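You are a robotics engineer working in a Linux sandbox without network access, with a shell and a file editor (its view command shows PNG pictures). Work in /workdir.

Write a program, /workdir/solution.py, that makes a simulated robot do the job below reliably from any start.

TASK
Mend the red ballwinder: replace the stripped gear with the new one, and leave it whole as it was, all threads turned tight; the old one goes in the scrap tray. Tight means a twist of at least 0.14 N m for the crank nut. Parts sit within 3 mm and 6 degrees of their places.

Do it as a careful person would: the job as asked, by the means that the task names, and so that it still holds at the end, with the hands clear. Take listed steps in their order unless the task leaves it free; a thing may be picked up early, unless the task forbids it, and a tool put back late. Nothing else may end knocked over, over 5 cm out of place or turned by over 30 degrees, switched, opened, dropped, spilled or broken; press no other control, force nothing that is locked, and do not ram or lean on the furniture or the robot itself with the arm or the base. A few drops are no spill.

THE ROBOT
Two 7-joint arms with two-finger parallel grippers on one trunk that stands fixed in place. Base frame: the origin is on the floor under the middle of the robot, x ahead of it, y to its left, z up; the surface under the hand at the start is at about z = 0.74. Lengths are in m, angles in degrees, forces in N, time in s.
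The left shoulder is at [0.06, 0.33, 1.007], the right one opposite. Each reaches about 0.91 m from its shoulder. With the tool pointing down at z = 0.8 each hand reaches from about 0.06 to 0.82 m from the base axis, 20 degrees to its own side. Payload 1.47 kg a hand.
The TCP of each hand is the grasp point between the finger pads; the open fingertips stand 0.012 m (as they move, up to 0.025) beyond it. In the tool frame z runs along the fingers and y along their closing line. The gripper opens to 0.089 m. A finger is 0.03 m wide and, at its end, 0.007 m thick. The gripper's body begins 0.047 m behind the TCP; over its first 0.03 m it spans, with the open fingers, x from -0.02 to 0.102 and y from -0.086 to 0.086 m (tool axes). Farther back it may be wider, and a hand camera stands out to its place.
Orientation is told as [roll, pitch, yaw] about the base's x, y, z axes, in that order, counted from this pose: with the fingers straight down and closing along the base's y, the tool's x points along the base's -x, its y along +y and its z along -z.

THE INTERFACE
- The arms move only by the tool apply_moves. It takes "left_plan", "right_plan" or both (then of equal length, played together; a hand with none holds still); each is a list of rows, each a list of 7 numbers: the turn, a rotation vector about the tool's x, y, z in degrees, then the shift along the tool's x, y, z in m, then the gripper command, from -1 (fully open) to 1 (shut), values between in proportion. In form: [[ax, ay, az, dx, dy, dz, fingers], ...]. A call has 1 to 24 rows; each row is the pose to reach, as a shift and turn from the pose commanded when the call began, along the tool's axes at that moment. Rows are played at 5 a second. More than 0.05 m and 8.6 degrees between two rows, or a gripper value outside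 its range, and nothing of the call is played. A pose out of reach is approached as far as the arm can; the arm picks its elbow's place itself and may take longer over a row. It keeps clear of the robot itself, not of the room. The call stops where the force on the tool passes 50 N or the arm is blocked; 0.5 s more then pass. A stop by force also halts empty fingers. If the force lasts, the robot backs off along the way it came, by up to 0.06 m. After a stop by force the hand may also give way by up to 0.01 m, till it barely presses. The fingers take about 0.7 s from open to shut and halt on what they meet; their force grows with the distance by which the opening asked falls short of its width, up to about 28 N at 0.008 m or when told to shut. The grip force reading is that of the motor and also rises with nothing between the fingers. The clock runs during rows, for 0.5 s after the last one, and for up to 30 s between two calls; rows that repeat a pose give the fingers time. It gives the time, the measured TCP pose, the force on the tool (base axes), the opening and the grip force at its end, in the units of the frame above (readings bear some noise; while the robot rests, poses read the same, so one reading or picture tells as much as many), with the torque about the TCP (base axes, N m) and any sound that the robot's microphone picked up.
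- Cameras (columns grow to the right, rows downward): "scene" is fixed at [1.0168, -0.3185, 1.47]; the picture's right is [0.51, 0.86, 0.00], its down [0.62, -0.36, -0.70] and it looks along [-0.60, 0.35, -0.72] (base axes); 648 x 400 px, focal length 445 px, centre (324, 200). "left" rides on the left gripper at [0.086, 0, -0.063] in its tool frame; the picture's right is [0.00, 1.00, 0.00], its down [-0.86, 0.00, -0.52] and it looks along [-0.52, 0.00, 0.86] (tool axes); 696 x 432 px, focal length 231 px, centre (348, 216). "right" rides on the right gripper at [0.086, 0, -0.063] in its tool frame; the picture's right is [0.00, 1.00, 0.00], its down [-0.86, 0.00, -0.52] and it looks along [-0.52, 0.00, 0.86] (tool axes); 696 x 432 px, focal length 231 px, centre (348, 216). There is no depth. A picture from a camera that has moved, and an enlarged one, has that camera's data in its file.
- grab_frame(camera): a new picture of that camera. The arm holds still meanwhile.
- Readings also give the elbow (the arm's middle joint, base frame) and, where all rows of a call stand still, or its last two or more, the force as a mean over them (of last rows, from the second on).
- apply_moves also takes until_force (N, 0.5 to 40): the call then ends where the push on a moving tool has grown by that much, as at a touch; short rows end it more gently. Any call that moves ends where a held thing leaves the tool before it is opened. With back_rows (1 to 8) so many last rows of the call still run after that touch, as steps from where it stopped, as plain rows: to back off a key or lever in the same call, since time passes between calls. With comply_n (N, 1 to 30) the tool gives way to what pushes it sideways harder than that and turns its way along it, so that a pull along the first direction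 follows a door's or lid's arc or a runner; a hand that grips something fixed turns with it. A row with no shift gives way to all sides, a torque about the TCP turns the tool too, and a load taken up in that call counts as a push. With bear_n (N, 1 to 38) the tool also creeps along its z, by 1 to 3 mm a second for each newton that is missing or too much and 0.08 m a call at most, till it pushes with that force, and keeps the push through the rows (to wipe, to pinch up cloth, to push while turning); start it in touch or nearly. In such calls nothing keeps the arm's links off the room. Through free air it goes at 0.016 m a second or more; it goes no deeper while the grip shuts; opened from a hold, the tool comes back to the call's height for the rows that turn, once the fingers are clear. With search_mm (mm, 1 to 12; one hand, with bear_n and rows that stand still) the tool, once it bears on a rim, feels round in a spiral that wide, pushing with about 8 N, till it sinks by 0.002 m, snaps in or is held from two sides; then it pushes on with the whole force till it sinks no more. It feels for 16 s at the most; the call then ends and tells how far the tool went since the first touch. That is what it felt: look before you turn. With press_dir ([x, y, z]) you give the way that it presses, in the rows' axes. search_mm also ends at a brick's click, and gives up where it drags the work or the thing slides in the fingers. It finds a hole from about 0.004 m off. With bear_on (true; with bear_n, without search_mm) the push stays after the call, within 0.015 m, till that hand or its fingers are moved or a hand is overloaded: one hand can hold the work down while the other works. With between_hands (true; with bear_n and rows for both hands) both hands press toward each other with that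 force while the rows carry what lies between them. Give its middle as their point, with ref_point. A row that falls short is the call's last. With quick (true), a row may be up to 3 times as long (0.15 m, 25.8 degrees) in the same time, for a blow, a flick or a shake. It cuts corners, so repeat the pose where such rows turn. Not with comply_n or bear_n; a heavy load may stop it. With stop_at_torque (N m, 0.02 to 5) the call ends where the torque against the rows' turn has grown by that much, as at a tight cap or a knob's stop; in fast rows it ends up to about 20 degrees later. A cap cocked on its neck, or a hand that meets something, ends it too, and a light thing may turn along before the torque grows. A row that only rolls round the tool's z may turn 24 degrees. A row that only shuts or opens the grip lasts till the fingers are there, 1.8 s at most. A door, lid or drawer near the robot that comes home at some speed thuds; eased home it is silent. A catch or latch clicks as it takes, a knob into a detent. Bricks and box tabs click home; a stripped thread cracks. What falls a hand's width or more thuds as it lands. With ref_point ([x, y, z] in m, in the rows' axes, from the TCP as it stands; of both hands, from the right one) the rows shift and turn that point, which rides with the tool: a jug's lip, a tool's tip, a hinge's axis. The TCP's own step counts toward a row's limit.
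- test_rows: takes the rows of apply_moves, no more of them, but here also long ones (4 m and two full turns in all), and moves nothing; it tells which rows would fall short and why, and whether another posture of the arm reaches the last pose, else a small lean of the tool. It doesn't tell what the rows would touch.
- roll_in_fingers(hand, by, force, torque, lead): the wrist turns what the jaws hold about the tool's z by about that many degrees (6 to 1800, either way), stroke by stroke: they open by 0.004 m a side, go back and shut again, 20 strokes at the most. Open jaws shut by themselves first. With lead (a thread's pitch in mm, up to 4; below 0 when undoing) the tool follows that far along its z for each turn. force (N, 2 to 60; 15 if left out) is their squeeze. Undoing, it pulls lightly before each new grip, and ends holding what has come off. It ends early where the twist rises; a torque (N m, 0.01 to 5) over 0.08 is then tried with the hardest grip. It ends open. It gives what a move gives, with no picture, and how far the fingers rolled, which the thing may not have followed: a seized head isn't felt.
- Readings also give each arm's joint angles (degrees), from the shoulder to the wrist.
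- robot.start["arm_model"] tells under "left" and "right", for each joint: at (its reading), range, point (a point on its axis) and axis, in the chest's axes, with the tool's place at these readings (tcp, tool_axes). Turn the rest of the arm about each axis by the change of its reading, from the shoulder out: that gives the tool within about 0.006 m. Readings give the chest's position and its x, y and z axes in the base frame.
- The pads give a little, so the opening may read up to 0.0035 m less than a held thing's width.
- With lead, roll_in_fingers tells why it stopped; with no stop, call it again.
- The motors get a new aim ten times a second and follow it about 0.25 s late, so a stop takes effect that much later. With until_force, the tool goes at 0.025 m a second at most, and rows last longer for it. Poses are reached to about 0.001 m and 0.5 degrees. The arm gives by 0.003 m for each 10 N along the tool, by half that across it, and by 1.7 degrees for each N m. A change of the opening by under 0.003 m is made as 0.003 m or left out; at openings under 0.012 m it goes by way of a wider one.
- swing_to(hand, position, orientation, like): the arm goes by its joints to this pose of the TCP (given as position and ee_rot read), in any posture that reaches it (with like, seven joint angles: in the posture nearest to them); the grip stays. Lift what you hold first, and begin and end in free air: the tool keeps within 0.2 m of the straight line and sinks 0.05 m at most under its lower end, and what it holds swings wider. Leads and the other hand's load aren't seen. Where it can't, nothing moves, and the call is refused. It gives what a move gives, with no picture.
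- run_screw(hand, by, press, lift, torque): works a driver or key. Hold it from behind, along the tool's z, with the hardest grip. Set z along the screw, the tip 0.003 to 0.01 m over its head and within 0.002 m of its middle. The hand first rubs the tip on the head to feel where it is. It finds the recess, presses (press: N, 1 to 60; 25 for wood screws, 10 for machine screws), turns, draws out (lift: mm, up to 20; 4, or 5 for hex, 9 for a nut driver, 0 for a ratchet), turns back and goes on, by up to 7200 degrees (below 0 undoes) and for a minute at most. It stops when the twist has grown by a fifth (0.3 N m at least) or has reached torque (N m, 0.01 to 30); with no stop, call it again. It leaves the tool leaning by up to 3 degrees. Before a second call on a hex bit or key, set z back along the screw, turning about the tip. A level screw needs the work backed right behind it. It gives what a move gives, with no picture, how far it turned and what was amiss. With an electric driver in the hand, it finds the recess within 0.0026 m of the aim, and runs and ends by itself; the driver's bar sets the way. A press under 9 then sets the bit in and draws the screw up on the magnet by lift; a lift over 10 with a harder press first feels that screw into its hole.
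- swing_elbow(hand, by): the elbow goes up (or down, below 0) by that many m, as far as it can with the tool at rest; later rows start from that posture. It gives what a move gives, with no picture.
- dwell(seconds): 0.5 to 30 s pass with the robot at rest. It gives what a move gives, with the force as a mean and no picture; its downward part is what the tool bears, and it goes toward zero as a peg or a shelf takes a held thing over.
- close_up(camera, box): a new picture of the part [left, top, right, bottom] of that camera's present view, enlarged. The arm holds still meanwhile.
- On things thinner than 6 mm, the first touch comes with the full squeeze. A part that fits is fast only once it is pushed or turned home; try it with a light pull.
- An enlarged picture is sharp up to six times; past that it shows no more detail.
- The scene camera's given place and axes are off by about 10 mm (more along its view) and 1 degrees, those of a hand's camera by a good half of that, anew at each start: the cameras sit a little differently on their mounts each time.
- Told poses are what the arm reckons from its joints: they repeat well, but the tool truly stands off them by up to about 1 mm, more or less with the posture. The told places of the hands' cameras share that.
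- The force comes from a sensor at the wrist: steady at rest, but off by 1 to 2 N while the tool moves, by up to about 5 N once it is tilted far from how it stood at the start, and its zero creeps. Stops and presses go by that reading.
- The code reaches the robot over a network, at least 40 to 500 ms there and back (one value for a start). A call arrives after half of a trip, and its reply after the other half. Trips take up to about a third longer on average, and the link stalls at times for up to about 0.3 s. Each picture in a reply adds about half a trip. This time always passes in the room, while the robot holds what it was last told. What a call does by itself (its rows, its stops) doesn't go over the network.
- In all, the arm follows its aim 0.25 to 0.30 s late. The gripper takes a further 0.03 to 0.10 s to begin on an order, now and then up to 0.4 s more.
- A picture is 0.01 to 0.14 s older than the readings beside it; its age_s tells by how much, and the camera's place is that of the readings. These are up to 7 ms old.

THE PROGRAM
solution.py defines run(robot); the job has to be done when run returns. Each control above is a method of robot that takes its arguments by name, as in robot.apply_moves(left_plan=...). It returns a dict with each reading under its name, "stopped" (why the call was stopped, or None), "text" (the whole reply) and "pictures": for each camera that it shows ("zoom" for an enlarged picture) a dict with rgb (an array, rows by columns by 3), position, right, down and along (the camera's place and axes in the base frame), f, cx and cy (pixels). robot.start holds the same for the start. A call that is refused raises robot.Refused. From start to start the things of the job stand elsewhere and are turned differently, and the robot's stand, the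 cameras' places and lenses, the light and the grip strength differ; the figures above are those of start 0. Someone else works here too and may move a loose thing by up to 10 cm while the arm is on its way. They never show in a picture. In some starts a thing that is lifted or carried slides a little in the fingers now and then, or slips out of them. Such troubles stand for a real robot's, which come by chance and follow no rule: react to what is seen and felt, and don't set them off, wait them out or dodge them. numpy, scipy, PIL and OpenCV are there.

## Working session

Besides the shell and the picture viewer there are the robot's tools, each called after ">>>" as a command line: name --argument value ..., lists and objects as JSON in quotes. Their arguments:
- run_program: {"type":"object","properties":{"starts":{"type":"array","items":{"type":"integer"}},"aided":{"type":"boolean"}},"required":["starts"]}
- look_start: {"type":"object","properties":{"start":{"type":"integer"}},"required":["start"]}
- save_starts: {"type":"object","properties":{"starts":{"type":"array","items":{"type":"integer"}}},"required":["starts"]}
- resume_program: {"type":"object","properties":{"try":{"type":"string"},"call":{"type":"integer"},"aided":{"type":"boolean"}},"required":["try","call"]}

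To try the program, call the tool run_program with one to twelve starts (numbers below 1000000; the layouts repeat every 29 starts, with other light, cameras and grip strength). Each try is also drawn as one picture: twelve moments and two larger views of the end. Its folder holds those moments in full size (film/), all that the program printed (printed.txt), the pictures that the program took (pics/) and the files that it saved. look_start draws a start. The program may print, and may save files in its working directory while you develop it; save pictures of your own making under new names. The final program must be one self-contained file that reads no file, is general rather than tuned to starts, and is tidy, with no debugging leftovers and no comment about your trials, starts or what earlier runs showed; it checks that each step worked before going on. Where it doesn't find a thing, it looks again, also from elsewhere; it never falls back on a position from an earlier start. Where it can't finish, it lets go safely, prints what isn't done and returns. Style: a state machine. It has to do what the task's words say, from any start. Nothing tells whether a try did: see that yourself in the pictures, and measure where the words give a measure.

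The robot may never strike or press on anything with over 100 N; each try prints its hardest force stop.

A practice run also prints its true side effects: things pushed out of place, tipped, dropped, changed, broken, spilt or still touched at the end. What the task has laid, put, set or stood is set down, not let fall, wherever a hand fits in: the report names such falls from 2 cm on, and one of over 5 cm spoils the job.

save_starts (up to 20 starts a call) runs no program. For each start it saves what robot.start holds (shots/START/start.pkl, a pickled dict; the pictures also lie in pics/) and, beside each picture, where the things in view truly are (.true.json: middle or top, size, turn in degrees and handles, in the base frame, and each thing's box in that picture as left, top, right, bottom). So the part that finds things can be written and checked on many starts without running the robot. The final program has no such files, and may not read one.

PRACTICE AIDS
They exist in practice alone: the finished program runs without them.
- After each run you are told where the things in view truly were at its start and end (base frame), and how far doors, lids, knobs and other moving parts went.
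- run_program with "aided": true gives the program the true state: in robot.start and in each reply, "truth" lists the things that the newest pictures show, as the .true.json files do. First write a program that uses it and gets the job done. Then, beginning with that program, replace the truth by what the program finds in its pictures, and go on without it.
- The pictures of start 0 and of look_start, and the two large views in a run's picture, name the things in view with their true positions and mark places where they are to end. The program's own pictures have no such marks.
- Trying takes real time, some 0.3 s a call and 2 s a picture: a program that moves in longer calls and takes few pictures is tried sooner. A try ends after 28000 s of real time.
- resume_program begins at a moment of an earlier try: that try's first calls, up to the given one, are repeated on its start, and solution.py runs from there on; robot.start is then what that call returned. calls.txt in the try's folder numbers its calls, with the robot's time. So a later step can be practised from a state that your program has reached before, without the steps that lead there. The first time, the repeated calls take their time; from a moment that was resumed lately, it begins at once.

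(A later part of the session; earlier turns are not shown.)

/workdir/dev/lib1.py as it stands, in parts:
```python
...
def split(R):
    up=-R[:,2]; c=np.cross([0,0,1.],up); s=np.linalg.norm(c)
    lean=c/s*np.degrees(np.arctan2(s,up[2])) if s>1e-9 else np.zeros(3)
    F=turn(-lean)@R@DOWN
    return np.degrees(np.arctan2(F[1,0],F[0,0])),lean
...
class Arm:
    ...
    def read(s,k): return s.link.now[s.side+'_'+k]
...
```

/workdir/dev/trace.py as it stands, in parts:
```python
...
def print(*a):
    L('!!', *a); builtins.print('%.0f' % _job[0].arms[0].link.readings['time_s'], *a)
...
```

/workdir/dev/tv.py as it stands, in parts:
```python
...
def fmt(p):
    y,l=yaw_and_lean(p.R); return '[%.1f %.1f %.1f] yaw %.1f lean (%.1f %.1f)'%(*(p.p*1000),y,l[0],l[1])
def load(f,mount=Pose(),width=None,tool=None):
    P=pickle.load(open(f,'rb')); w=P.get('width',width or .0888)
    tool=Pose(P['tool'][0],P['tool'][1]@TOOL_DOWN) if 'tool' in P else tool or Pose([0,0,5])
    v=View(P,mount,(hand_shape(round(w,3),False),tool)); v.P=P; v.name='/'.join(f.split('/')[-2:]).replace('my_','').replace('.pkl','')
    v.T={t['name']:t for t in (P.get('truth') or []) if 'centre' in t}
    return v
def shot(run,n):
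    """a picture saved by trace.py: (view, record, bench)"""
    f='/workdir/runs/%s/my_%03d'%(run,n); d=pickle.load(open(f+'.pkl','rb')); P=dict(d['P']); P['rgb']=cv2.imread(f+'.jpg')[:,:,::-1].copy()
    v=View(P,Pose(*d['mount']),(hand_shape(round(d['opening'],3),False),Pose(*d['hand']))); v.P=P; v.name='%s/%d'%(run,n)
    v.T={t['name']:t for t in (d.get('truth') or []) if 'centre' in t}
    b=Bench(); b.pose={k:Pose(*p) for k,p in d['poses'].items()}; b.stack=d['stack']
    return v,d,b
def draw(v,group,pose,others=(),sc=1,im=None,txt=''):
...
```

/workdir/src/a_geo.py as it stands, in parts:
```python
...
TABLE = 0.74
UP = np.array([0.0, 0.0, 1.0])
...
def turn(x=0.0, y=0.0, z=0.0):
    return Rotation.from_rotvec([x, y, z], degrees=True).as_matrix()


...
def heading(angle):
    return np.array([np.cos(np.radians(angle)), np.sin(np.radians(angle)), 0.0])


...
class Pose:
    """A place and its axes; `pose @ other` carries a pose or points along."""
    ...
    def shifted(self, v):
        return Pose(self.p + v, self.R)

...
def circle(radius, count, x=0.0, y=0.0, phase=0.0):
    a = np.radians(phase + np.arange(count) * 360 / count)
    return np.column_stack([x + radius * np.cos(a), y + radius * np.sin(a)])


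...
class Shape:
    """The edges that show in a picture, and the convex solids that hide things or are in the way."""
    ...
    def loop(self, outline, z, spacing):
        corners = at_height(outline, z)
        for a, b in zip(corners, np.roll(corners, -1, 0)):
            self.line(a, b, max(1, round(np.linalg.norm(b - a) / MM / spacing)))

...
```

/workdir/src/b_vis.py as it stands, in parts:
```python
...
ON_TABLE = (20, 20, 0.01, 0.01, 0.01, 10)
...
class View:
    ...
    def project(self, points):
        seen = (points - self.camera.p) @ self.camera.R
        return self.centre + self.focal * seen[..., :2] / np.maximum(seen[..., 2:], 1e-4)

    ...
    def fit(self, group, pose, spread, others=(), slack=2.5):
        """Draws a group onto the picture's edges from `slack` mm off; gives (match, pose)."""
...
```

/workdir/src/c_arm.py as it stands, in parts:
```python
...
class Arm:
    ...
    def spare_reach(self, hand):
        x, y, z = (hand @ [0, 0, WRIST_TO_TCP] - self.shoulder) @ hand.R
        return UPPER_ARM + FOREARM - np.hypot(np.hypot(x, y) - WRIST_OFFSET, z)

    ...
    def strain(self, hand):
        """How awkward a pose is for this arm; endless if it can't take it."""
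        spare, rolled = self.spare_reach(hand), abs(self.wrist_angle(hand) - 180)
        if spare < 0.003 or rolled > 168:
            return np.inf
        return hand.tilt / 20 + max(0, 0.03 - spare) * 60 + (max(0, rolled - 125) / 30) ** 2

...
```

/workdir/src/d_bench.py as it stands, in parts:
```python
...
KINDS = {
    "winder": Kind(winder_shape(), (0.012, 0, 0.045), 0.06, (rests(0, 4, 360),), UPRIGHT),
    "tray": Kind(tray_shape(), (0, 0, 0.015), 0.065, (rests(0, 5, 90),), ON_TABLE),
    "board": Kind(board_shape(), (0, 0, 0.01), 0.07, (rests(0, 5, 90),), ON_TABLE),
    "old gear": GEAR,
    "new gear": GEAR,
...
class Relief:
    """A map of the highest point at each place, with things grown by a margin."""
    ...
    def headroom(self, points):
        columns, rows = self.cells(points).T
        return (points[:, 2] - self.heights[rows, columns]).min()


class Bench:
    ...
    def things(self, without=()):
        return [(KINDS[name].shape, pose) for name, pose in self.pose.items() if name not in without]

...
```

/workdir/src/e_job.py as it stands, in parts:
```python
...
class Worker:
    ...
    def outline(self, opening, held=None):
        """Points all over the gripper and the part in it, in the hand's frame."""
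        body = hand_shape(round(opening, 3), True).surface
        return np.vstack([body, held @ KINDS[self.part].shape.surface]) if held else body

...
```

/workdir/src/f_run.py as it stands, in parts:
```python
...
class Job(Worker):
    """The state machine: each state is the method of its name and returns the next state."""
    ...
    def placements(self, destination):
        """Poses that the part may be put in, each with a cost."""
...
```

```bash
cd /workdir && ls runs | tail -20; for s in 0 8; do echo "--- $s"; grep '==\|!!' runs/012_start$s/my_log.txt | head -40 | cut -c1-160; done
```

```text
010_start16
010_start25
010_start28
010_start3
010_start6
010_start8
011_start0
011_start8
012_start0
012_start1
012_start10
012_start12
012_start16
012_start20
012_start25
012_start27
012_start28
012_start3
012_start6
012_start8
--- 0
    0.0 == SURVEY None ['old gear', 'guard', 'crank', 'nut'] real 0 cpu 0
   76.5 == SEARCH None ['old gear', 'guard', 'crank', 'nut'] real 150 cpu 13
   85.1 == CHOOSE None ['old gear', 'guard', 'crank', 'nut'] real 164 cpu 13
   85.1 == UNSCREW nut ['old gear', 'guard', 'crank', 'nut'] real 164 cpu 13
  288.8 == CHOOSE nut ['old gear', 'guard', 'crank'] real 776 cpu 17
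  288.8 == PUT_DOWN nut ['old gear', 'guard', 'crank'] real 776 cpu 17
  300.3 == CHOOSE nut ['old gear', 'guard', 'crank'] real 808 cpu 17
  300.3 == PICK crank ['old gear', 'guard', 'crank'] real 808 cpu 17
  328.7 == CHOOSE crank ['old gear', 'guard'] real 865 cpu 19
  328.7 == PUT_DOWN crank ['old gear', 'guard'] real 865 cpu 19
  341.4 == CHOOSE crank ['old gear', 'guard'] real 895 cpu 20
  341.4 == PICK guard ['old gear', 'guard'] real 895 cpu 20
  370.7 == CHOOSE guard ['old gear'] real 950 cpu 21
  370.7 == PUT_DOWN guard ['old gear'] real 950 cpu 21
  386.4 == CHOOSE guard ['old gear'] real 989 cpu 22
  386.4 == PICK old gear ['old gear'] real 989 cpu 22
  411.0 == CHOOSE old gear [] real 1043 cpu 30
  411.0 == PUT_DOWN old gear [] real 1043 cpu 30
  423.8 == CHOOSE old gear [] real 1077 cpu 31
  423.8 == PICK old gear [] real 1077 cpu 31
  443.3 == CHOOSE old gear [] real 1119 cpu 40
  443.3 == PUT_DOWN old gear [] real 1119 cpu 40
  453.6 == CHOOSE old gear [] real 1144 cpu 41
  453.6 == PICK old gear [] real 1144 cpu 41
  473.4 == CHOOSE old gear [] real 1188 cpu 52
  473.4 == PUT_DOWN old gear [] real 1188 cpu 52
  484.3 == CHOOSE old gear [] real 1214 cpu 52
  484.3 == PICK old gear [] real 1214 cpu 52
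  510.0 == CHOOSE old gear [] real 1268 cpu 63
  510.0 == PUT_DOWN old gear [] real 1268 cpu 63
  520.5 == CHOOSE old gear [] real 1293 cpu 63
  520.5 == PICK old gear [] real 1293 cpu 63
  538.6 == CHOOSE old gear [] real 1334 cpu 73
  538.6 == PUT_DOWN old gear [] real 1334 cpu 73
  549.3 == CHOOSE old gear [] real 1359 cpu 73
  549.3 == PICK old gear [] real 1359 cpu 73
  574.9 == CHOOSE old gear [] real 1413 cpu 84
  574.9 == PUT_DOWN old gear [] real 1413 cpu 84
  585.7 == CHOOSE old gear [] real 1439 cpu 85
  585.7 == PICK old gear [] real 1439 cpu 85
--- 8
    0.0 == SURVEY None ['old gear', 'guard', 'crank', 'nut'] real 0 cpu 0
   78.4 == SEARCH None ['old gear', 'guard', 'crank', 'nut'] real 155 cpu 12
   78.4 == CHOOSE None ['old gear', 'guard', 'crank', 'nut'] real 155 cpu 12
   78.4 == UNSCREW nut ['old gear', 'guard', 'crank', 'nut'] real 155 cpu 12
  310.5 == CHOOSE nut ['old gear', 'guard', 'crank'] real 851 cpu 15
  310.5 == PUT_DOWN nut ['old gear', 'guard', 'crank'] real 851 cpu 15
  322.7 == CHOOSE nut ['old gear', 'guard', 'crank'] real 886 cpu 16
  322.7 == PICK crank ['old gear', 'guard', 'crank'] real 886 cpu 16
  346.4 == CHOOSE crank ['old gear', 'guard'] real 938 cpu 17
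  346.4 == PUT_DOWN crank ['old gear', 'guard'] real 938 cpu 17
  361.6 == CHOOSE crank ['old gear', 'guard'] real 974 cpu 18
  361.6 == PICK guard ['old gear', 'guard'] real 974 cpu 18
  379.4 == CHOOSE guard ['old gear'] real 1013 cpu 20
  379.4 == PUT_DOWN guard ['old gear'] real 1013 cpu 20
  391.9 == CHOOSE guard ['old gear'] real 1046 cpu 20
  391.9 == PICK old gear ['old gear'] real 1046 cpu 20
  426.9 == CHOOSE old gear [] real 1113 cpu 22
  426.9 == PUT_DOWN old gear [] real 1113 cpu 22
  431.7 !! PUT_DOWN: the tray isn't where it was
  431.7 == RECOVER old gear [] real 1125 cpu 22
  433.4 == SURVEY old gear [] real 1129 cpu 22
  433.4 == SEARCH old gear [] real 1129 cpu 22
  436.9 == CHOOSE old gear [] real 1142 cpu 23
  436.9 == PUT_DOWN old gear [] real 1142 cpu 23
  456.8 == CHOOSE old gear [] real 1191 cpu 24
  456.8 == PICK old gear [] real 1191 cpu 24
  483.3 == CHOOSE old gear [] real 1249 cpu 34
  483.3 == PUT_DOWN old gear [] real 1249 cpu 34
  494.3 == CHOOSE old gear [] real 1275 cpu 34
  494.3 == PICK old gear [] real 1275 cpu 34
  520.1 == CHOOSE old gear [] real 1331 cpu 44
  520.1 == PUT_DOWN old gear [] real 1331 cpu 44
  530.7 == CHOOSE old gear [] real 1359 cpu 45
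  530.7 == PICK old gear [] real 1359 cpu 45
  555.9 == CHOOSE old gear [] real 1414 cpu 54
  555.9 == PUT_DOWN old gear [] real 1414 cpu 54
  566.7 == CHOOSE old gear [] real 1441 cpu 55
  566.7 == PICK old gear [] real 1441 cpu 55
  585.8 == CHOOSE old gear [] real 1486 cpu 64
  585.8 == PUT_DOWN old gear [] real 1486 cpu 64
```

```bash
cd /workdir && awk '$1>=386 && $1<=445' runs/012_start0/my_log.txt | cut -c1-220
```

```text
  386.4        apply l 5  [465.9 149.3 814.3] yaw 54.8 lean (-0.3 -0.4) w 66.4 F [0.2, 0.3, -0.2] Tz -0.010 q [25, 9, -1, 133, 0, 36, -101] 
  386.4    pic 043 left [465.9 149.3 814.3] yaw 54.8 lean (-0.3 -0.4)
  386.4    recognise guard 0.932 [460.6 140.0 740.0] yaw 54.9 lean (-0.3 -0.2)
  386.4 == CHOOSE guard ['old gear'] real 989 cpu 22
  386.4 == PICK old gear ['old gear'] real 989 cpu 22
  386.4    grip left [0.0 0.0 -37.8] yaw 15.0 lean (0.0 0.0) -> tray
  394.9        apply l 18  [547.0 -81.3 851.9] yaw 39.7 lean (-0.1 0.1) w 66.4 F [0.5, 0.5, -0.3] Tz -0.010 q [36, 39, 5, 80, -3, 60, -98] 
  396.9        apply l 1  [546.4 -80.8 850.8] yaw 39.7 lean (-0.1 0.1) w 36.4 F [0.5, 0.5, -0.3] Tz -0.020 q [36, 39, 5, 81, -3, 60, -98] 
  396.9    pic 044 left [546.4 -80.8 850.8] yaw 39.7 lean (-0.1 0.1)
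  396.9    recognise winder 0.764 [546.3 -81.8 740.1] yaw 55.1 lean (-0.0 -0.0)
  396.9      fit 044 new gear 4 0.751
  396.9    stack True [546.3 -81.8 740.1] yaw 55.0 lean (-0.0 -0.0)
  396.9          old gear [-0.3 0.3 0.3] yaw -0.2 lean (-0.2 0.2) True
  396.9    grip left [0.0 0.0 -37.8] yaw 15.0 lean (0.0 0.0) -> tray
  401.9        apply l 1  [545.8 -81.0 830.6] yaw 39.7 lean (-0.1 0.1) w 36.4 F [0.4, 0.5, -0.3] Tz -0.010 q [36, 40, 5, 82, -3, 57, -97] 
  404.6        apply l 10 {'until_force': 5} [546.0 -81.3 800.7] yaw 39.7 lean (-0.1 0.1) w 36.4 F [0.4, 0.4, -0.1] Tz -0.010 q [36, 43, 5, 83, -4, 54, -97] 
  405.5        apply l 1  [546.1 -81.6 801.4] yaw 39.7 lean (-0.1 0.1) w 36.4 F [0.5, 0.4, -0.1] Tz -0.010 q [36, 43, 5, 83, -4, 54, -97] 
  406.6        apply l 1  [546.1 -81.5 801.3] yaw 39.9 lean (-0.1 0.1) w 23.2 F [0.9, 0.6, 0.0] Tz -0.010 q [36, 43, 5, 83, -4, 54, -97] 
  406.6    pic 045 left [546.1 -81.5 801.3] yaw 39.9 lean (-0.1 0.1)
  406.6      fit 045 new gear 45 0.740
  406.6    held old gear [-0.0 0.1 -38.1] yaw 14.8 lean (-0.2 0.0)
  411.0        apply l 15 {'until_force': 10} [546.2 -81.0 859.6] yaw 39.9 lean (-0.1 0.1) w 23.2 F [0.1, 0.4, -0.4] Tz -0.020 q [35, 38, 5, 80, -4, 61, -97] 
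  411.0    pic 046 left [546.2 -81.0 859.6] yaw 39.9 lean (-0.1 0.1)
  411.0      fit 046 new gear 45 0.794
  411.0    held old gear [-0.1 0.1 -38.1] yaw 14.8 lean (-0.3 0.1)
  411.0 == CHOOSE old gear [] real 1043 cpu 30
  411.0 == PUT_DOWN old gear [] real 1043 cpu 30
  415.2        apply l 13  [420.3 -119.8 797.7] yaw 39.8 lean (0.0 0.3) w 23.2 F [0.3, 0.7, 0.0] Tz 0.000 q [45, 32, 6, 101, -4, 46, -85] 
  415.2    pic 047 left [420.3 -119.8 797.7] yaw 39.8 lean (0.0 0.3)
  415.2      fit 047 new gear 45 0.793
  415.2    held old gear [-0.1 0.3 -38.5] yaw 15.0 lean (-0.1 0.1)
  416.9        apply l 1  [420.4 -119.8 793.3] yaw 39.8 lean (0.1 0.3) w 23.2 F [0.1, 0.5, -0.2] Tz -0.010 q [45, 33, 6, 101, -4, 46, -85] 
  418.4        apply l 4 {'until_force': 4} [420.5 -119.8 783.3] yaw 39.8 lean (0.1 0.3) w 23.2 F [0.3, 0.6, -0.3] Tz -0.010 q [45, 34, 6, 101, -5, 44, -85] 
  421.0        apply l 9 {'until_force': 3} [420.2 -119.9 778.4] yaw 39.8 lean (0.1 0.3) w 23.2 F [0.4, 0.7, 0.4] Tz 0.000 q [45, 34, 6, 101, -5, 44, -85] stopped in row 9 (left hand): the force on the tool changed by as
  422.1        apply l 1  [420.2 -120.0 778.3] yaw 39.8 lean (0.1 0.3) w 36.0 F [0.6, 0.6, -0.3] Tz -0.010 q [45, 34, 6, 101, -5, 44, -85] 
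  423.8        apply l 5  [420.6 -119.6 828.6] yaw 39.9 lean (0.0 0.3) w 36.0 F [0.5, 0.9, 0.0] Tz 0.000 q [44, 29, 7, 100, -4, 50, -85] 
  423.8    pic 048 left [420.6 -119.6 828.6] yaw 39.9 lean (0.0 0.3)
  423.8      fit 048 new gear 4 0.730
  423.8    recognise old gear 0.730 [420.3 -120.3 740.1] yaw 54.9 lean (-0.2 -0.0)
  423.8 == CHOOSE old gear [] real 1077 cpu 31
  423.8 == PICK old gear [] real 1077 cpu 31
  423.8    grip left [0.0 0.0 -37.8] yaw 15.0 lean (0.0 0.0) -> tray
  429.9        apply l 3  [420.7 -119.5 827.4] yaw 39.8 lean (-0.2 -0.1) w 36.0 F [0.5, 0.7, -0.3] Tz -0.010 q [44, 29, 7, 101, -5, 49, -85] 
  430.8        apply l 1  [420.7 -119.5 827.4] yaw 39.9 lean (-0.2 -0.1) w 36.0 F [0.4, 0.6, -0.3] Tz -0.020 q [44, 29, 7, 101, -4, 49, -85] 
  430.8    pic 049 left [420.7 -119.5 827.4] yaw 39.9 lean (-0.2 -0.1)
  430.8      fit 049 new gear 4 0.739
  430.8    recognise old gear 0.739 [420.3 -120.4 740.1] yaw 54.9 lean (-0.2 -0.0)
  430.8    grip left [0.0 0.0 -37.8] yaw 15.0 lean (0.0 0.0) -> tray
  436.7        apply l 1  [420.1 -119.6 807.8] yaw 39.8 lean (-0.2 -0.1) w 36.0 F [0.6, 0.6, 0.1] Tz -0.010 q [44, 31, 7, 101, -5, 47, -85] 
  439.6        apply l 11 {'until_force': 5} [420.2 -120.0 777.6] yaw 39.9 lean (-0.2 -0.1) w 36.0 F [0.4, 0.5, -0.1] Tz -0.010 q [44, 34, 7, 102, -6, 43, -84] 
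  440.5        apply l 1  [420.3 -120.1 778.0] yaw 39.9 lean (-0.2 -0.1) w 36.0 F [0.5, 0.6, 0.1] Tz -0.010 q [44, 34, 7, 102, -6, 43, -84] 
  441.8        apply l 1  [420.3 -120.1 778.0] yaw 39.9 lean (-0.2 -0.1) w 23.2 F [0.4, 0.8, -0.2] Tz -0.010 q [44, 34, 7, 102, -6, 43, -84] 
  443.3        apply l 4  [420.7 -120.6 803.5] yaw 39.9 lean (-0.2 -0.2) w 23.2 F [0.4, 0.5, -0.1] Tz -0.010 q [44, 31, 8, 101, -5, 46, -85] 
  443.3    pic 050 left [420.7 -120.6 803.5] yaw 39.9 lean (-0.2 -0.2)
  443.3      fit 050 new gear 45 0.786
  443.3    held old gear [0.0 0.2 -37.8] yaw 15.1 lean (0.2 0.2)
  443.3 == CHOOSE old gear [] real 1119 cpu 40
  443.3 == PUT_DOWN old gear [] real 1119 cpu 40
```

```bash
cd /workdir && cat > dev/t17.py <<'EOF'
exec(open('/workdir/dev/tv.py').read())
v,d,b=shot('012_start0',46)
for k,p in b.pose.items(): print(k,fmt(p))
print({k:(t['centre'],t.get('yaw')) for k,t in v.T.items()})
st=pickle.load(open('/workdir/shots/0/start.pkl','rb'))
class R: start=st; Refused=Exception
j=Job(R()); j.bench=b; j.part='old gear'; j.held=Pose(*d['held']); j.arm=j.arms[0]
ground=Relief(b.things(),0.002); body=j.outline(0.036)
for pose,c in j.placements('tray')[:14]:
    hand=pose@j.held.inverse
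    print(fmt(hand), j.arm.strain(hand), j.arm.spare_reach(hand), j.arm.spare_reach(hand.shifted(0.06*UP)), ground.headroom(hand@body))
EOF
python3 dev/t17.py; for s in 0 1 8 25 27 28; do grep -i tray runs/012_start$s/my_log.txt | grep recog | tail -2; done
```

```text
winder [546.3 -81.8 740.1] yaw 55.0 lean (-0.0 -0.0)
new gear [600.8 235.4 749.3] yaw 9.8 lean (-0.2 0.0)
board [635.4 202.0 740.0] yaw 6.1 lean (0.0 -0.0)
tray [548.4 -71.9 740.0] yaw 55.2 lean (-0.0 -0.0)
nut [420.2 -40.8 740.1] yaw -64.3 lean (-0.4 0.2)
crank [439.4 40.8 743.0] yaw 55.1 lean (7.2 9.8)
guard [460.6 140.0 740.0] yaw 54.9 lean (-0.3 -0.2)
{'ballwinder base': ([0.572, -0.045, 0.798], 55.0), 'new gear': ([0.601, 0.236, 0.765], -50.0), 'gear guard': ([0.466, 0.148, 0.744], 55.0), 'ballwinder crank': ([0.458, 0.028, 0.764], 55.0), 'crank nut': ([0.42, -0.041, 0.747], 116.0), 'stripped gear': ([0.546, -0.081, 0.838], 55.0), 'scrap tray': ([0.648, -0.279, 0.75], 88.0), 'repair board': ([0.635, 0.203, 0.751], 96.0), 'small yellow t-shirt': ([0.678, -0.47, 0.751], None)}
[548.4 -71.6 782.1] yaw -180.0 lean (-0.2 0.0) 0.01114988740839241 0.09267829059037358 0.0871117850256451 -0.027305421891811066
[548.3 -71.6 782.1] yaw -150.0 lean (-0.2 -0.1) 0.01114988740839241 0.09312291766103176 0.0875637148824524 -0.027287871896658045
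[548.2 -71.7 782.1] yaw -120.0 lean (-0.1 -0.2) 0.011149887408310692 0.09328158989094504 0.08772522140541006 -0.027120331692090938
[548.1 -71.9 782.1] yaw -90.0 lean (-0.0 -0.2) 0.033741121465325624 0.0931117004080445 0.08755292175867746 -0.026925239454791083
[548.2 -72.0 782.1] yaw -60.0 lean (0.1 -0.2) 1.3371900321771828 0.09265888375358144 0.08709311233496209 -0.01583706111479455
[548.2 -72.1 782.1] yaw -30.0 lean (0.2 -0.1) inf 0.09204467540100214 0.08646923463183143 -0.015832965570186763
[548.4 -72.1 782.1] yaw -0.0 lean (0.2 -0.0) 0.27656343136138245 0.09143374292818018 0.08584856313757949 -0.015824493633629144
[548.5 -72.1 782.1] yaw 30.0 lean (0.2 0.1) 0.011149887408310692 0.0909896724779351 0.08539727750643489 -0.015818448311625488
[548.6 -72.0 782.1] yaw 60.0 lean (0.1 0.2) 0.011149887408310692 0.09083124858891178 0.08523606376020043 -0.015970066950290684
[548.6 -71.9 782.1] yaw 90.0 lean (0.0 0.2) 0.011149887408310692 0.09100082979713087 0.08540801196065939 -0.015990667159984095
[548.6 -71.8 782.1] yaw 120.0 lean (-0.1 0.2) 0.011149887408310692 0.09145308983143852 0.08586717715896552 -0.01599919870118649
[548.5 -71.7 782.1] yaw 150.0 lean (-0.2 0.1) 0.011149887408310692 0.09206704983828617 0.08649076208270712 -0.016001863734319666
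[556.6 -77.3 782.1] yaw -180.0 lean (-0.2 0.0) 0.01114988740839241 0.08271757591423934 0.07724802081127724 -0.027295497996120188
[556.5 -77.3 782.1] yaw -150.0 lean (-0.2 -0.1) 0.01114988740839241 0.08316270634967438 0.07770041253325777 -0.027321946505584394
   85.1    recognise tray 0.504 [548.4 -71.9 740.0] yaw 55.2 lean (-0.0 -0.0)
   85.1    recognise tray 0.491 [548.4 -71.8 740.0] yaw 55.3 lean (-0.0 -0.0)
  886.8    recognise tray 0.625 [676.4 99.1 740.0] yaw 83.1 lean (0.0 0.0)
  886.8    recognise tray 0.627 [676.4 99.1 740.0] yaw 83.1 lean (0.0 0.0)
  436.9    recognise tray 0.632 [637.5 -7.4 740.0] yaw 32.3 lean (0.0 0.0)
  436.9    recognise tray 0.627 [637.5 -7.4 740.0] yaw 32.4 lean (0.0 0.0)
   82.2    recognise tray 0.502 [506.6 -61.9 740.0] yaw 51.6 lean (-0.0 0.0)
   82.2    recognise tray 0.501 [506.6 -61.9 740.0] yaw 51.6 lean (-0.0 0.0)
   93.1    recognise tray 0.503 [594.7 39.2 740.0] yaw 24.2 lean (0.0 0.0)
   93.1    recognise tray 0.512 [594.8 39.3 740.0] yaw 24.1 lean (0.0 0.0)
   80.4    recognise tray 0.580 [540.6 -87.9 740.0] yaw 71.6 lean (0.0 0.0)
   80.4    recognise tray 0.580 [540.6 -87.9 740.0] yaw 71.6 lean (0.0 0.0)
```

```bash
cd /workdir && awk '$1<=86' runs/012_start0/my_log.txt | grep -v apply | cut -c1-160 | tail -62
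```

```text
   43.0        swing l 0  [379.5 360.3 1076.5] yaw 55.4 lean (-0.1 0.1) w 88.8 F [0.3, 0.1, -0.2] Tz 0.000 q [-6, -30, 1, 127, 0, 83, -130] 
   44.9        swing r 0  [546.4 -81.4 959.8] yaw -22.8 lean (-0.1 0.3) w 88.8 F [0.3, -0.1, -0.1] Tz 0.000 q [26, 15, 0, 99, 0, 66, -130] 
   46.2    pic 013 right [546.6 -82.9 960.0] yaw -22.9 lean (0.2 -0.4)
   46.2    pic 014 right [546.6 -82.9 960.0] yaw -22.9 lean (0.2 -0.4)
   46.2    recognise winder 0.775 [536.1 -84.0 752.2] yaw 55.4 lean (0.0 -0.0)
   49.9    pic 015 right [524.2 -39.5 947.7] yaw -8.0 lean (0.4 -0.4)
   49.9      fit 015 winder 3 0.763
   49.9    recognise winder 0.763 [537.5 -86.3 751.7] yaw 55.4 lean (0.0 -0.0)
   55.2    pic 016 right [557.8 -101.2 922.7] yaw -105.2 lean (0.3 -0.1)
   55.2      fit 016 winder 3 0.740
   55.2    recognise winder 0.740 [542.7 -72.7 751.8] yaw 55.5 lean (0.0 -0.0)
   60.1    pic 017 right [528.9 -47.9 937.1] yaw 171.2 lean (-0.0 -0.3)
   60.1      fit 017 winder 3 0.697
   60.1    recognise winder 0.697 [555.3 -77.5 752.4] yaw 55.4 lean (0.0 0.0)
   65.4    pic 018 right [561.5 -110.2 922.8] yaw 73.8 lean (-0.1 -0.3)
   65.4      fit 018 winder 3 0.660
   65.4    recognise winder 0.660 [549.6 -90.9 751.7] yaw 55.3 lean (-0.0 0.0)
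   65.4    mount error mm 0.219
   65.4    mount right [ 6.85  0.2  14.58] [-0.14 -0.3  -0.1 ] [546.4 -81.9 740.0] yaw 55.4 lean (0.0 0.0)
   76.5    pic 019 right [499.4 -171.3 1019.4] yaw -0.2 lean (0.1 -0.3)
   76.5    pic 020 right [499.4 -171.3 1019.4] yaw -0.2 lean (0.1 -0.3)
   76.5      fit 020 tray 3 0.499
   76.5    recognise tray 0.499 [648.7 -279.4 740.0] yaw -1.8 lean (-0.0 -0.0)
   76.5      fit 020 board 3 0.345
   76.5    recognise board 0.345 [654.6 -281.2 740.0] yaw -1.4 lean (0.0 0.0)
   76.5      fit 020 tray 3 0.498
   76.5    recognise tray 0.498 [648.7 -279.4 740.0] yaw -1.8 lean (0.0 -0.0)
   76.5    pic 021 right [499.4 -171.3 1019.4] yaw -0.2 lean (0.1 -0.3)
   76.5      fit 021 tray 3 0.351
   76.5    recognise tray 0.351 [568.8 -58.8 740.0] yaw 55.4 lean (0.0 0.0)
   76.5      fit 021 board 3 0.276
   76.5    recognise board 0.276 [571.9 -47.6 740.0] yaw 55.4 lean (-0.0 -0.0)
   76.5      fit 021 tray 3 0.347
   76.5    recognise tray 0.347 [568.7 -58.9 740.0] yaw 55.3 lean (0.0 0.0)
   76.5    pic 022 right [499.4 -171.3 1019.4] yaw -0.2 lean (0.1 -0.3)
   76.5      fit 022 tray 3 0.325
   76.5    recognise tray 0.325 [725.5 -535.4 740.0] yaw 3.1 lean (-0.0 -0.0)
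   76.5      fit 022 board 3 0.271
   76.5    recognise board 0.271 [740.3 -552.5 740.0] yaw 3.0 lean (0.0 -0.0)
   76.5      fit 022 tray 3 0.324
   76.5    recognise tray 0.324 [725.5 -535.4 740.0] yaw 3.1 lean (-0.0 -0.0)
   76.5 == SEARCH None ['old gear', 'guard', 'crank', 'nut'] real 150 cpu 13
   80.8        swing r 0  [381.1 -359.9 1076.6] yaw -55.4 lean (-0.1 -0.1) w 88.8 F [0.4, 0.0, -0.3] Tz 0.000 q [-6, -30, 1, 127, 0, 83, -130] 
   83.1        swing l 0  [500.1 170.7 1020.9] yaw 0.0 lean (-0.1 0.0) w 88.8 F [0.4, 0.1, -0.1] Tz -0.010 q [17, -1, 2, 110, 0, 71, -160] 
   85.1    pic 023 left [500.0 169.2 1019.1] yaw 0.0 lean (0.0 0.1)
   85.1    pic 024 left [500.0 169.2 1019.1] yaw 0.0 lean (0.0 0.1)
   85.1      fit 024 tray 3 0.677
   85.1    recognise tray 0.677 [630.1 204.0 740.0] yaw 6.2 lean (-0.0 0.0)
   85.1      fit 024 board 3 0.835
   85.1    recognise board 0.835 [635.6 202.1 740.0] yaw 6.1 lean (0.0 -0.0)
   85.1      fit 024 tray 3 0.678
   85.1    recognise tray 0.678 [630.1 204.0 740.0] yaw 6.2 lean (-0.0 0.0)
   85.1    pic 025 left [500.0 169.2 1019.1] yaw 0.0 lean (0.0 0.1)
   85.1      fit 025 tray 3 0.504
   85.1    recognise tray 0.504 [548.4 -71.9 740.0] yaw 55.2 lean (-0.0 -0.0)
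   85.1      fit 025 board 3 0.117
   85.1    recognise board 0.117 [548.5 -71.6 740.0] yaw 54.9 lean (-0.0 -0.0)
   85.1      fit 025 tray 3 0.491
   85.1    recognise tray 0.491 [548.4 -71.8 740.0] yaw 55.3 lean (-0.0 -0.0)
   85.1 == CHOOSE None ['old gear', 'guard', 'crank', 'nut'] real 164 cpu 13
   85.1 == UNSCREW nut ['old gear', 'guard', 'crank', 'nut'] real 164 cpu 13
   85.1    grip left [0.0 0.0 -30.0] yaw 45.0 lean (0.0 0.0) -> table
```

```bash
cd /workdir && cat > dev/t18.py <<'EOF'
exec(open('/workdir/dev/tv.py').read())
ims=[]
for s in (0,25,27,28,1,8,3,16):
    run='012_start%d'%s
    # first close-up that looks at the true tray
    for f in sorted(glob.glob('/workdir/runs/%s/my_*.pkl'%run))[:32]:
        n=int(f[-7:-4]); v,d,b=shot(run,n)
        if 'scrap tray' in v.T and v.focal>300 and d['calibrated']:
            t=v.T['scrap tray']; p=Pose([*t['centre'][:2],TABLE],turn(z=t['yaw']))
            u=v.project(p@np.array([0,0,.015]))
            if np.linalg.norm(u-np.array(v.image.shape[1::-1])/2)<90:
                m,q=v.fit([(KINDS['tray'].shape,Pose())],p,ON_TABLE)
                ims.append(draw(v,[(KINDS['tray'].shape,Pose())],q,txt='%.2f'%m)); break
cv2.imwrite('/tmp/m.png',np.vstack([np.hstack([cv2.resize(i,(696,432)) for i in (ims+ims)[k:k+2]]) for k in range(0,len(ims),2)]))
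EOF
python3 dev/t18.py
```

```text
(no output)
```

View /tmp/m.png

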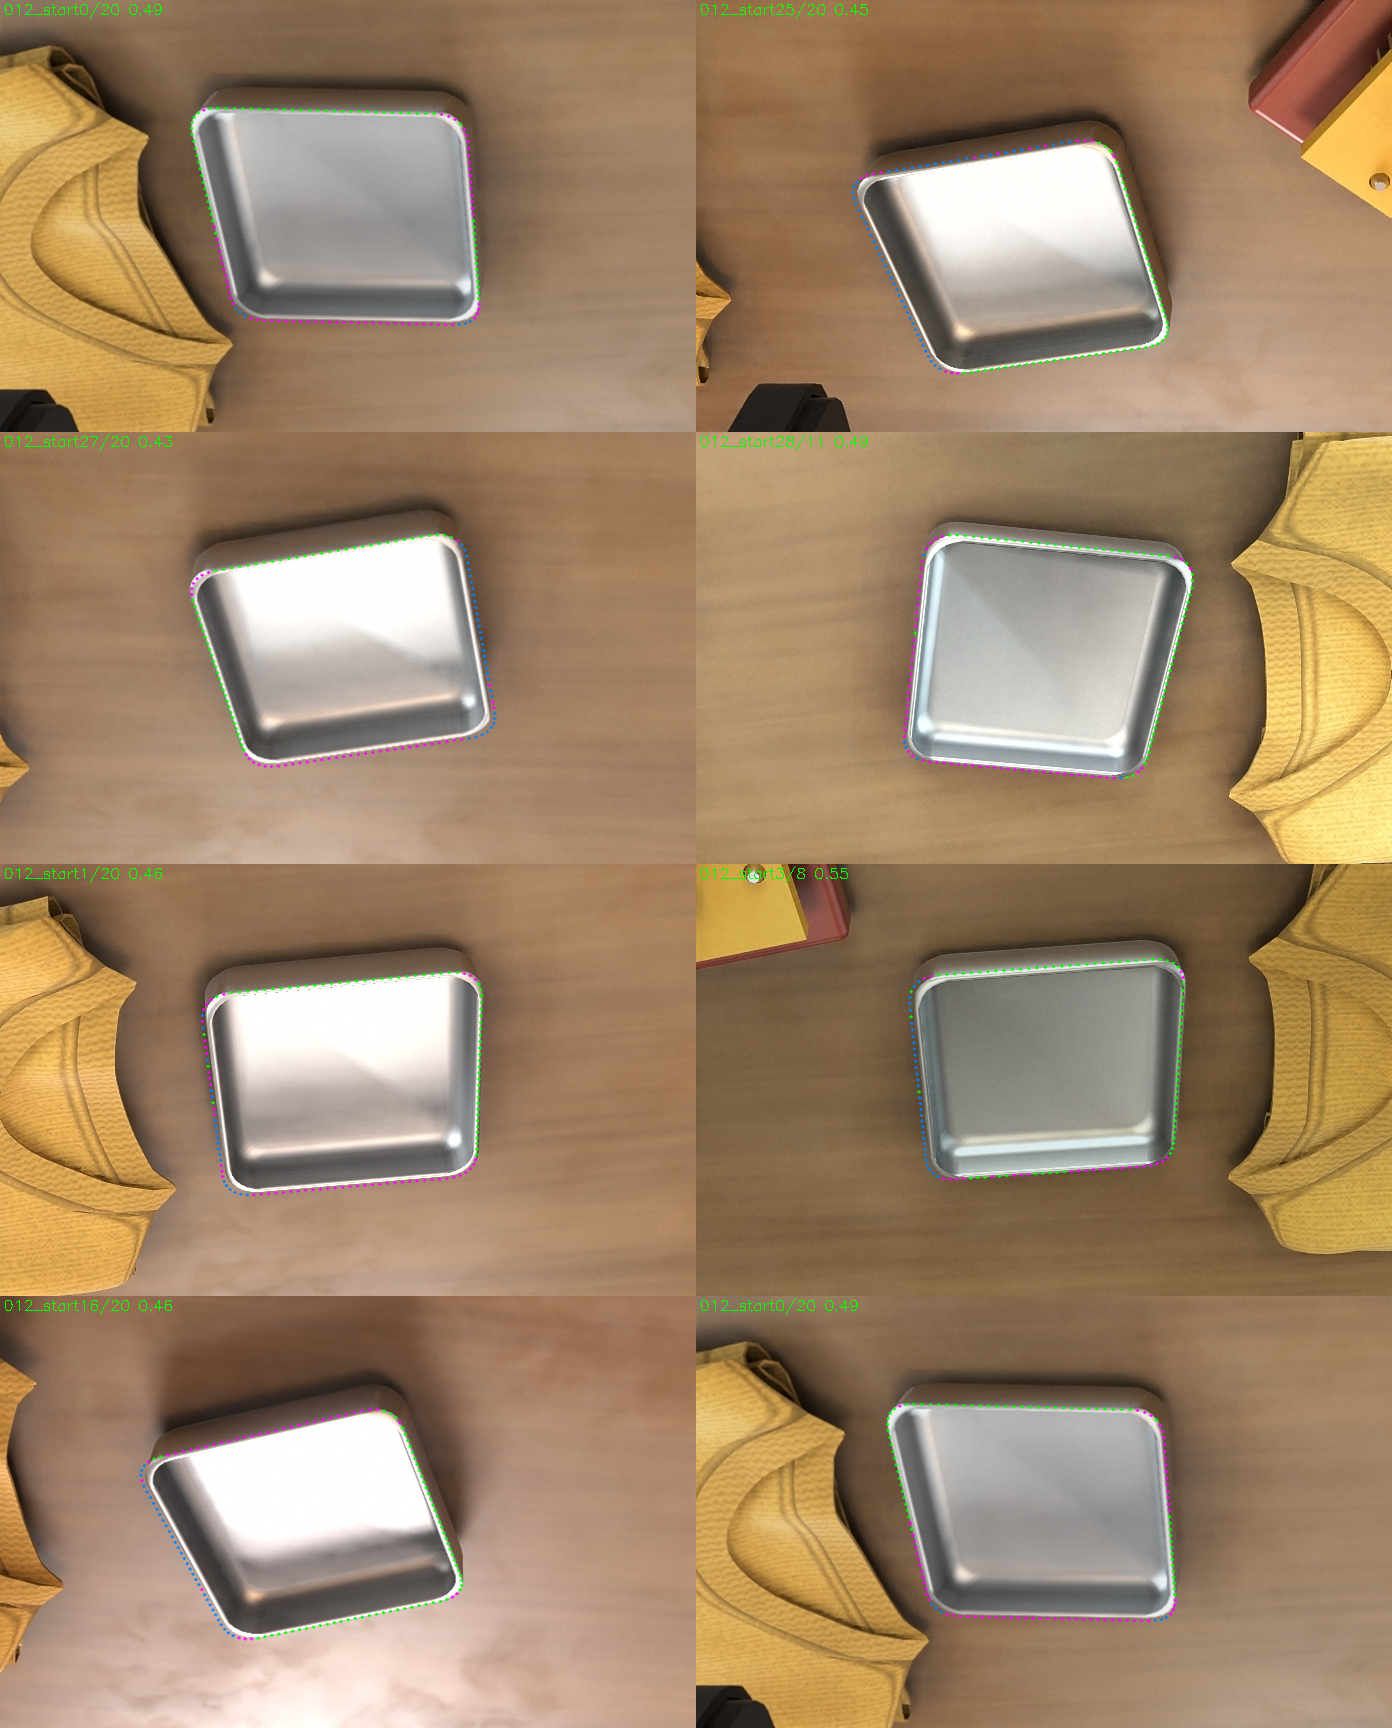

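```bash
cd /workdir && cat > dev/t19.py <<'EOF'
exec(open('/workdir/dev/tv.py').read())
views=[]
for run in sorted(glob.glob('/workdir/runs/012_start*')):
    run=run.split('/')[-1]; cnt=0
    for f in sorted(glob.glob('/workdir/runs/%s/my_*.pkl'%run)):
        n=int(f[-7:-4]); d=pickle.load(open(f,'rb'))
        T={t['name']:t for t in (d.get('truth') or []) if 'centre' in t}
        if 'scrap tray' in T and d['P']['f']>300 and d['calibrated'] and cnt<4:
            v,d,b=shot(run,n)
            t=v.T['scrap tray']; p=Pose([*t['centre'][:2],TABLE],turn(z=t['yaw']))
            u=v.project(p@np.array([0,0,.015]))
            if np.linalg.norm(u-np.array(v.image.shape[1::-1])/2)<90:
                views.append((v,p,d)); cnt+=1
print(len(views))
def shape(h,r,z):
    s=Shape()
    corners=[circle(r,12,*((h-r)*np.sqrt(2)*heading(a+45))[:2],phase=a)[:4] for a in range(0,360,90)]
    s.loop(np.vstack(corners),z,3); return s
pickle.dump([(v.name,p.p,p.R) for v,p,d in views],open('/tmp/trayviews.pkl','wb'))
res=[]
for h in np.arange(45,50.6,.5):
    row=[]
    for z in (16,17,18,19,20,21):
        s=shape(h,9,z); row.append(np.mean([v.fit([(s,Pose())],p,(.3,.3,.01,.01,.01,.5),slack=.5)[0] for v,p,d in views]))
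    print(h,np.round(row,2))
EOF
python3 dev/t19.py
```

```text
32
45.0 [0.3  0.27 0.19 0.16 0.14 0.22]
45.5 [0.33 0.31 0.24 0.18 0.21 0.32]
46.0 [0.38 0.35 0.33 0.25 0.31 0.39]
46.5 [0.37 0.4  0.39 0.36 0.41 0.52]
47.0 [0.39 0.43 0.41 0.46 0.53 0.58]
47.5 [0.37 0.45 0.51 0.65 0.65 0.62]
48.0 [0.44 0.49 0.58 0.59 0.6  0.61]
48.5 [0.38 0.5  0.69 0.79 0.71 0.57]
49.0 [0.47 0.6  0.58 0.63 0.65 0.64]
49.5 [0.42 0.49 0.59 0.66 0.61 0.54]
50.0 [0.45 0.5  0.52 0.48 0.43 0.36]
50.5 [0.42 0.47 0.46 0.38 0.35 0.29]
```

```bash
cd /workdir && cat >> dev/t19.py <<'EOF'
print()
for h in (48.2,48.4,48.6,48.8,49.0,49.2):
  for r in (8,9,10,11):
    row=[]
    for z in (18.4,18.7,19,19.3,19.6):
        s=shape(h,r,z); row.append(np.mean([v.fit([(s,Pose())],p,(.3,.3,.01,.01,.01,.5),slack=.5)[0] for v,p,d in views]))
    print(h,r,np.round(row,2))
v,p,d=views[3]
EOF
sed -i 's/^for h in np.arange(45,50.6,.5)/for h in ()/' dev/t19.py; python3 dev/t19.py; python3 - <<'EOF'
import cv2
a=cv2.imread('/workdir/runs/012_start28/my_011.jpg'); b=cv2.imread('/workdir/runs/012_start27/my_020.jpg')
import numpy as np
cv2.imwrite('/tmp/m.png',np.hstack([cv2.resize(i[60:370,170:520],None,fx=2.4,fy=2.4,interpolation=cv2.INTER_CUBIC) for i in (a,b)]))
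EOF
```

```text
32

48.2 8 [0.6  0.62 0.64 0.67 0.69]
48.2 9 [0.59 0.61 0.64 0.65 0.68]
48.2 10 [0.59 0.61 0.63 0.64 0.67]
48.2 11 [0.58 0.6  0.62 0.63 0.67]
48.4 8 [0.72 0.75 0.78 0.79 0.78]
48.4 9 [0.7  0.74 0.75 0.76 0.77]
48.4 10 [0.7  0.74 0.76 0.77 0.78]
48.4 11 [0.69 0.73 0.75 0.77 0.77]
48.6 8 [0.8  0.8  0.8  0.77 0.74]
48.6 9 [0.79 0.79 0.78 0.76 0.73]
48.6 10 [0.79 0.8  0.79 0.77 0.74]
48.6 11 [0.78 0.79 0.79 0.77 0.75]
48.8 8 [0.73 0.71 0.68 0.65 0.62]
48.8 9 [0.72 0.71 0.68 0.64 0.62]
48.8 10 [0.73 0.71 0.69 0.64 0.62]
48.8 11 [0.74 0.72 0.69 0.63 0.61]
49.0 8 [0.61 0.62 0.63 0.63 0.63]
49.0 9 [0.61 0.63 0.63 0.64 0.63]
49.0 10 [0.61 0.62 0.63 0.63 0.62]
49.0 11 [0.6  0.61 0.62 0.61 0.61]
49.2 8 [0.61 0.63 0.64 0.66 0.67]
49.2 9 [0.61 0.63 0.65 0.66 0.68]
49.2 10 [0.61 0.62 0.65 0.66 0.69]
49.2 11 [0.6  0.62 0.64 0.65 0.68]
```

View /tmp/m.png

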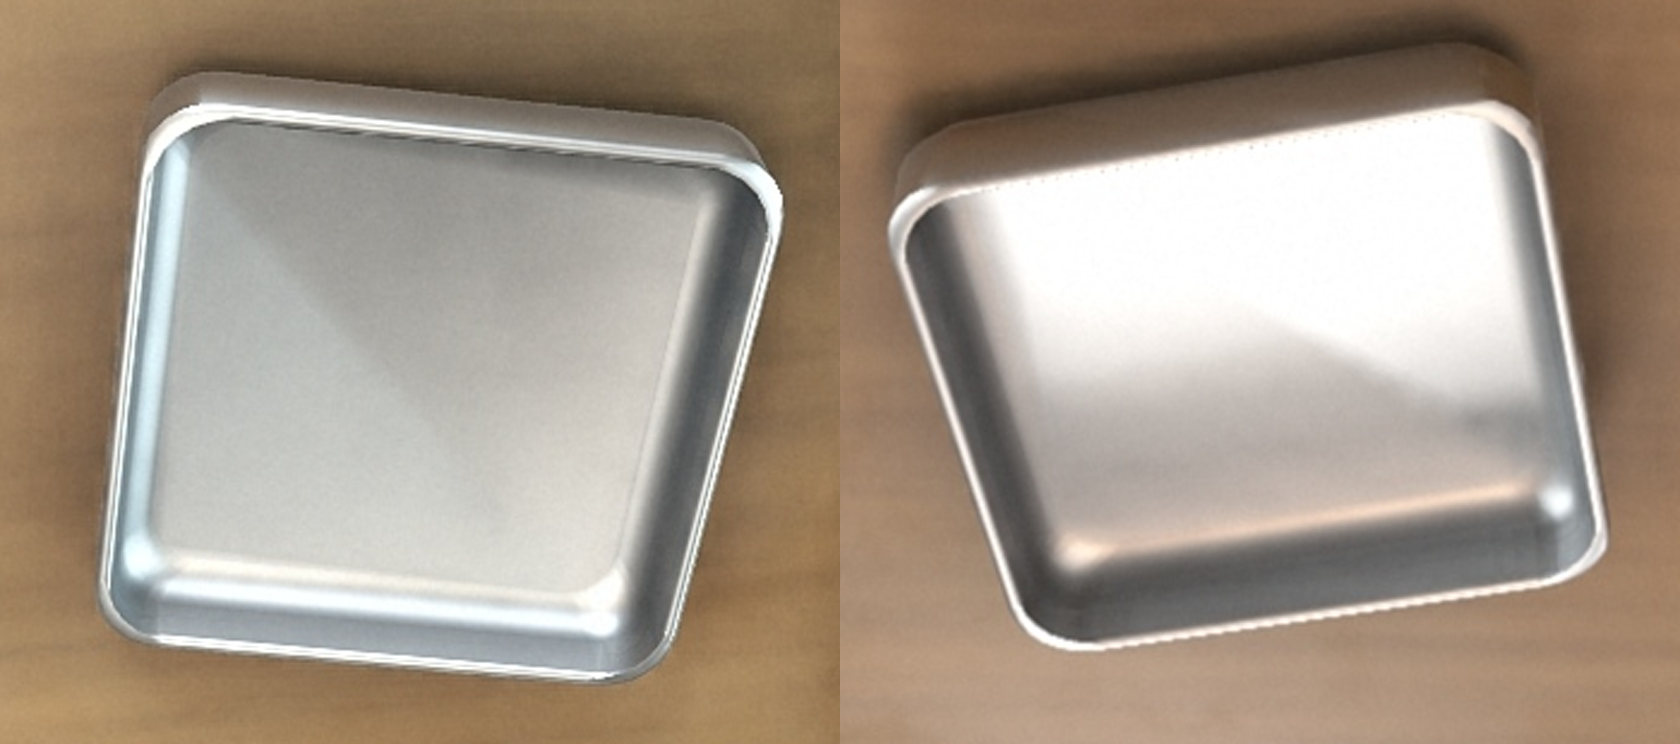

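```bash
cd /workdir && grep '==\|!!' runs/012_start3/my_log.txt | cut -c1-130 | sed -n '18,75p'
```

```text
  407.9 == PUT_DOWN old gear [] real 1061 cpu 25
  422.4 == CHOOSE old gear [] real 1097 cpu 25
  422.4 == PICK new gear [] real 1097 cpu 25
  447.8 == CHOOSE new gear [] real 1141 cpu 26
  447.8 == FIT new gear [] real 1141 cpu 26
  468.2 !! FIT: the new gear doesn't go down on the spindle
  468.2 == RECOVER new gear [] real 1195 cpu 27
  469.9 == SURVEY new gear [] real 1199 cpu 27
  469.9 == SEARCH new gear [] real 1199 cpu 27
  469.9 == CHOOSE new gear [] real 1199 cpu 27
  469.9 == FIT new gear [] real 1199 cpu 27
  488.1 !! FIT: the new gear doesn't go down on the spindle
  488.1 == RECOVER new gear [] real 1251 cpu 28
  489.7 == SURVEY new gear [] real 1256 cpu 28
  489.7 == SEARCH new gear [] real 1256 cpu 28
  489.7 == CHOOSE new gear [] real 1256 cpu 28
  489.7 == FIT new gear [] real 1256 cpu 28
  505.4 == CHOOSE new gear ['new gear'] real 1301 cpu 29
  505.4 == PICK guard ['new gear'] real 1301 cpu 29
  517.3 == CHOOSE guard ['new gear'] real 1324 cpu 29
  517.3 == FIT guard ['new gear'] real 1324 cpu 29
  534.6 == CHOOSE guard ['new gear', 'guard'] real 1371 cpu 30
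  534.6 == PICK crank ['new gear', 'guard'] real 1371 cpu 30
  550.9 == CHOOSE crank ['new gear', 'guard'] real 1401 cpu 31
  550.9 == FIT crank ['new gear', 'guard'] real 1401 cpu 31
  563.5 !! FIT: the crank doesn't go down on the spindle
  563.5 == RECOVER crank ['new gear', 'guard'] real 1434 cpu 32
  566.2 == SURVEY crank ['new gear', 'guard'] real 1441 cpu 32
  566.2 == SEARCH crank ['new gear', 'guard'] real 1441 cpu 32
  566.2 == CHOOSE crank ['new gear', 'guard'] real 1441 cpu 32
  566.2 == FIT crank ['new gear', 'guard'] real 1441 cpu 32
  580.5 !! FIT: the crank doesn't go down on the spindle
  580.5 == RECOVER crank ['new gear', 'guard'] real 1477 cpu 33
  582.9 == SURVEY crank ['new gear', 'guard'] real 1484 cpu 33
  582.9 == SEARCH crank ['new gear', 'guard'] real 1484 cpu 33
  582.9 == CHOOSE crank ['new gear', 'guard'] real 1484 cpu 33
  582.9 == FIT crank ['new gear', 'guard'] real 1484 cpu 33
  591.4 !! FIT: the crank doesn't go down on the spindle
  591.4 == RECOVER crank ['new gear', 'guard'] real 1508 cpu 34
  595.1 == SURVEY crank ['new gear', 'guard'] real 1518 cpu 34
  595.1 == SEARCH crank ['new gear', 'guard'] real 1518 cpu 34
  595.1 == CHOOSE crank ['new gear', 'guard'] real 1518 cpu 34
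  595.1 == FIT crank ['new gear', 'guard'] real 1518 cpu 34
  604.2 !! FIT: the crank doesn't go down on the spindle
  604.2 == RECOVER crank ['new gear', 'guard'] real 1542 cpu 35
  607.9 == SURVEY crank ['new gear', 'guard'] real 1551 cpu 35
  607.9 == SEARCH crank ['new gear', 'guard'] real 1551 cpu 35
  607.9 == CHOOSE crank ['new gear', 'guard'] real 1551 cpu 35
  607.9 == FIT crank ['new gear', 'guard'] real 1551 cpu 35
  617.0 !! FIT: the crank doesn't go down on the spindle
  617.0 == RECOVER crank ['new gear', 'guard'] real 1575 cpu 36
  621.2 == SURVEY crank ['new gear', 'guard'] real 1587 cpu 36
  621.2 == SEARCH crank ['new gear', 'guard'] real 1587 cpu 36
  621.2 == CHOOSE crank ['new gear', 'guard'] real 1587 cpu 36
  621.2 == FIT crank ['new gear', 'guard'] real 1587 cpu 36
  633.6 !! FIT: the crank doesn't go down on the spindle
  633.6 == RECOVER crank ['new gear', 'guard'] real 1620 cpu 37
  636.6 == SURVEY crank ['new gear', 'guard'] real 1629 cpu 37
```

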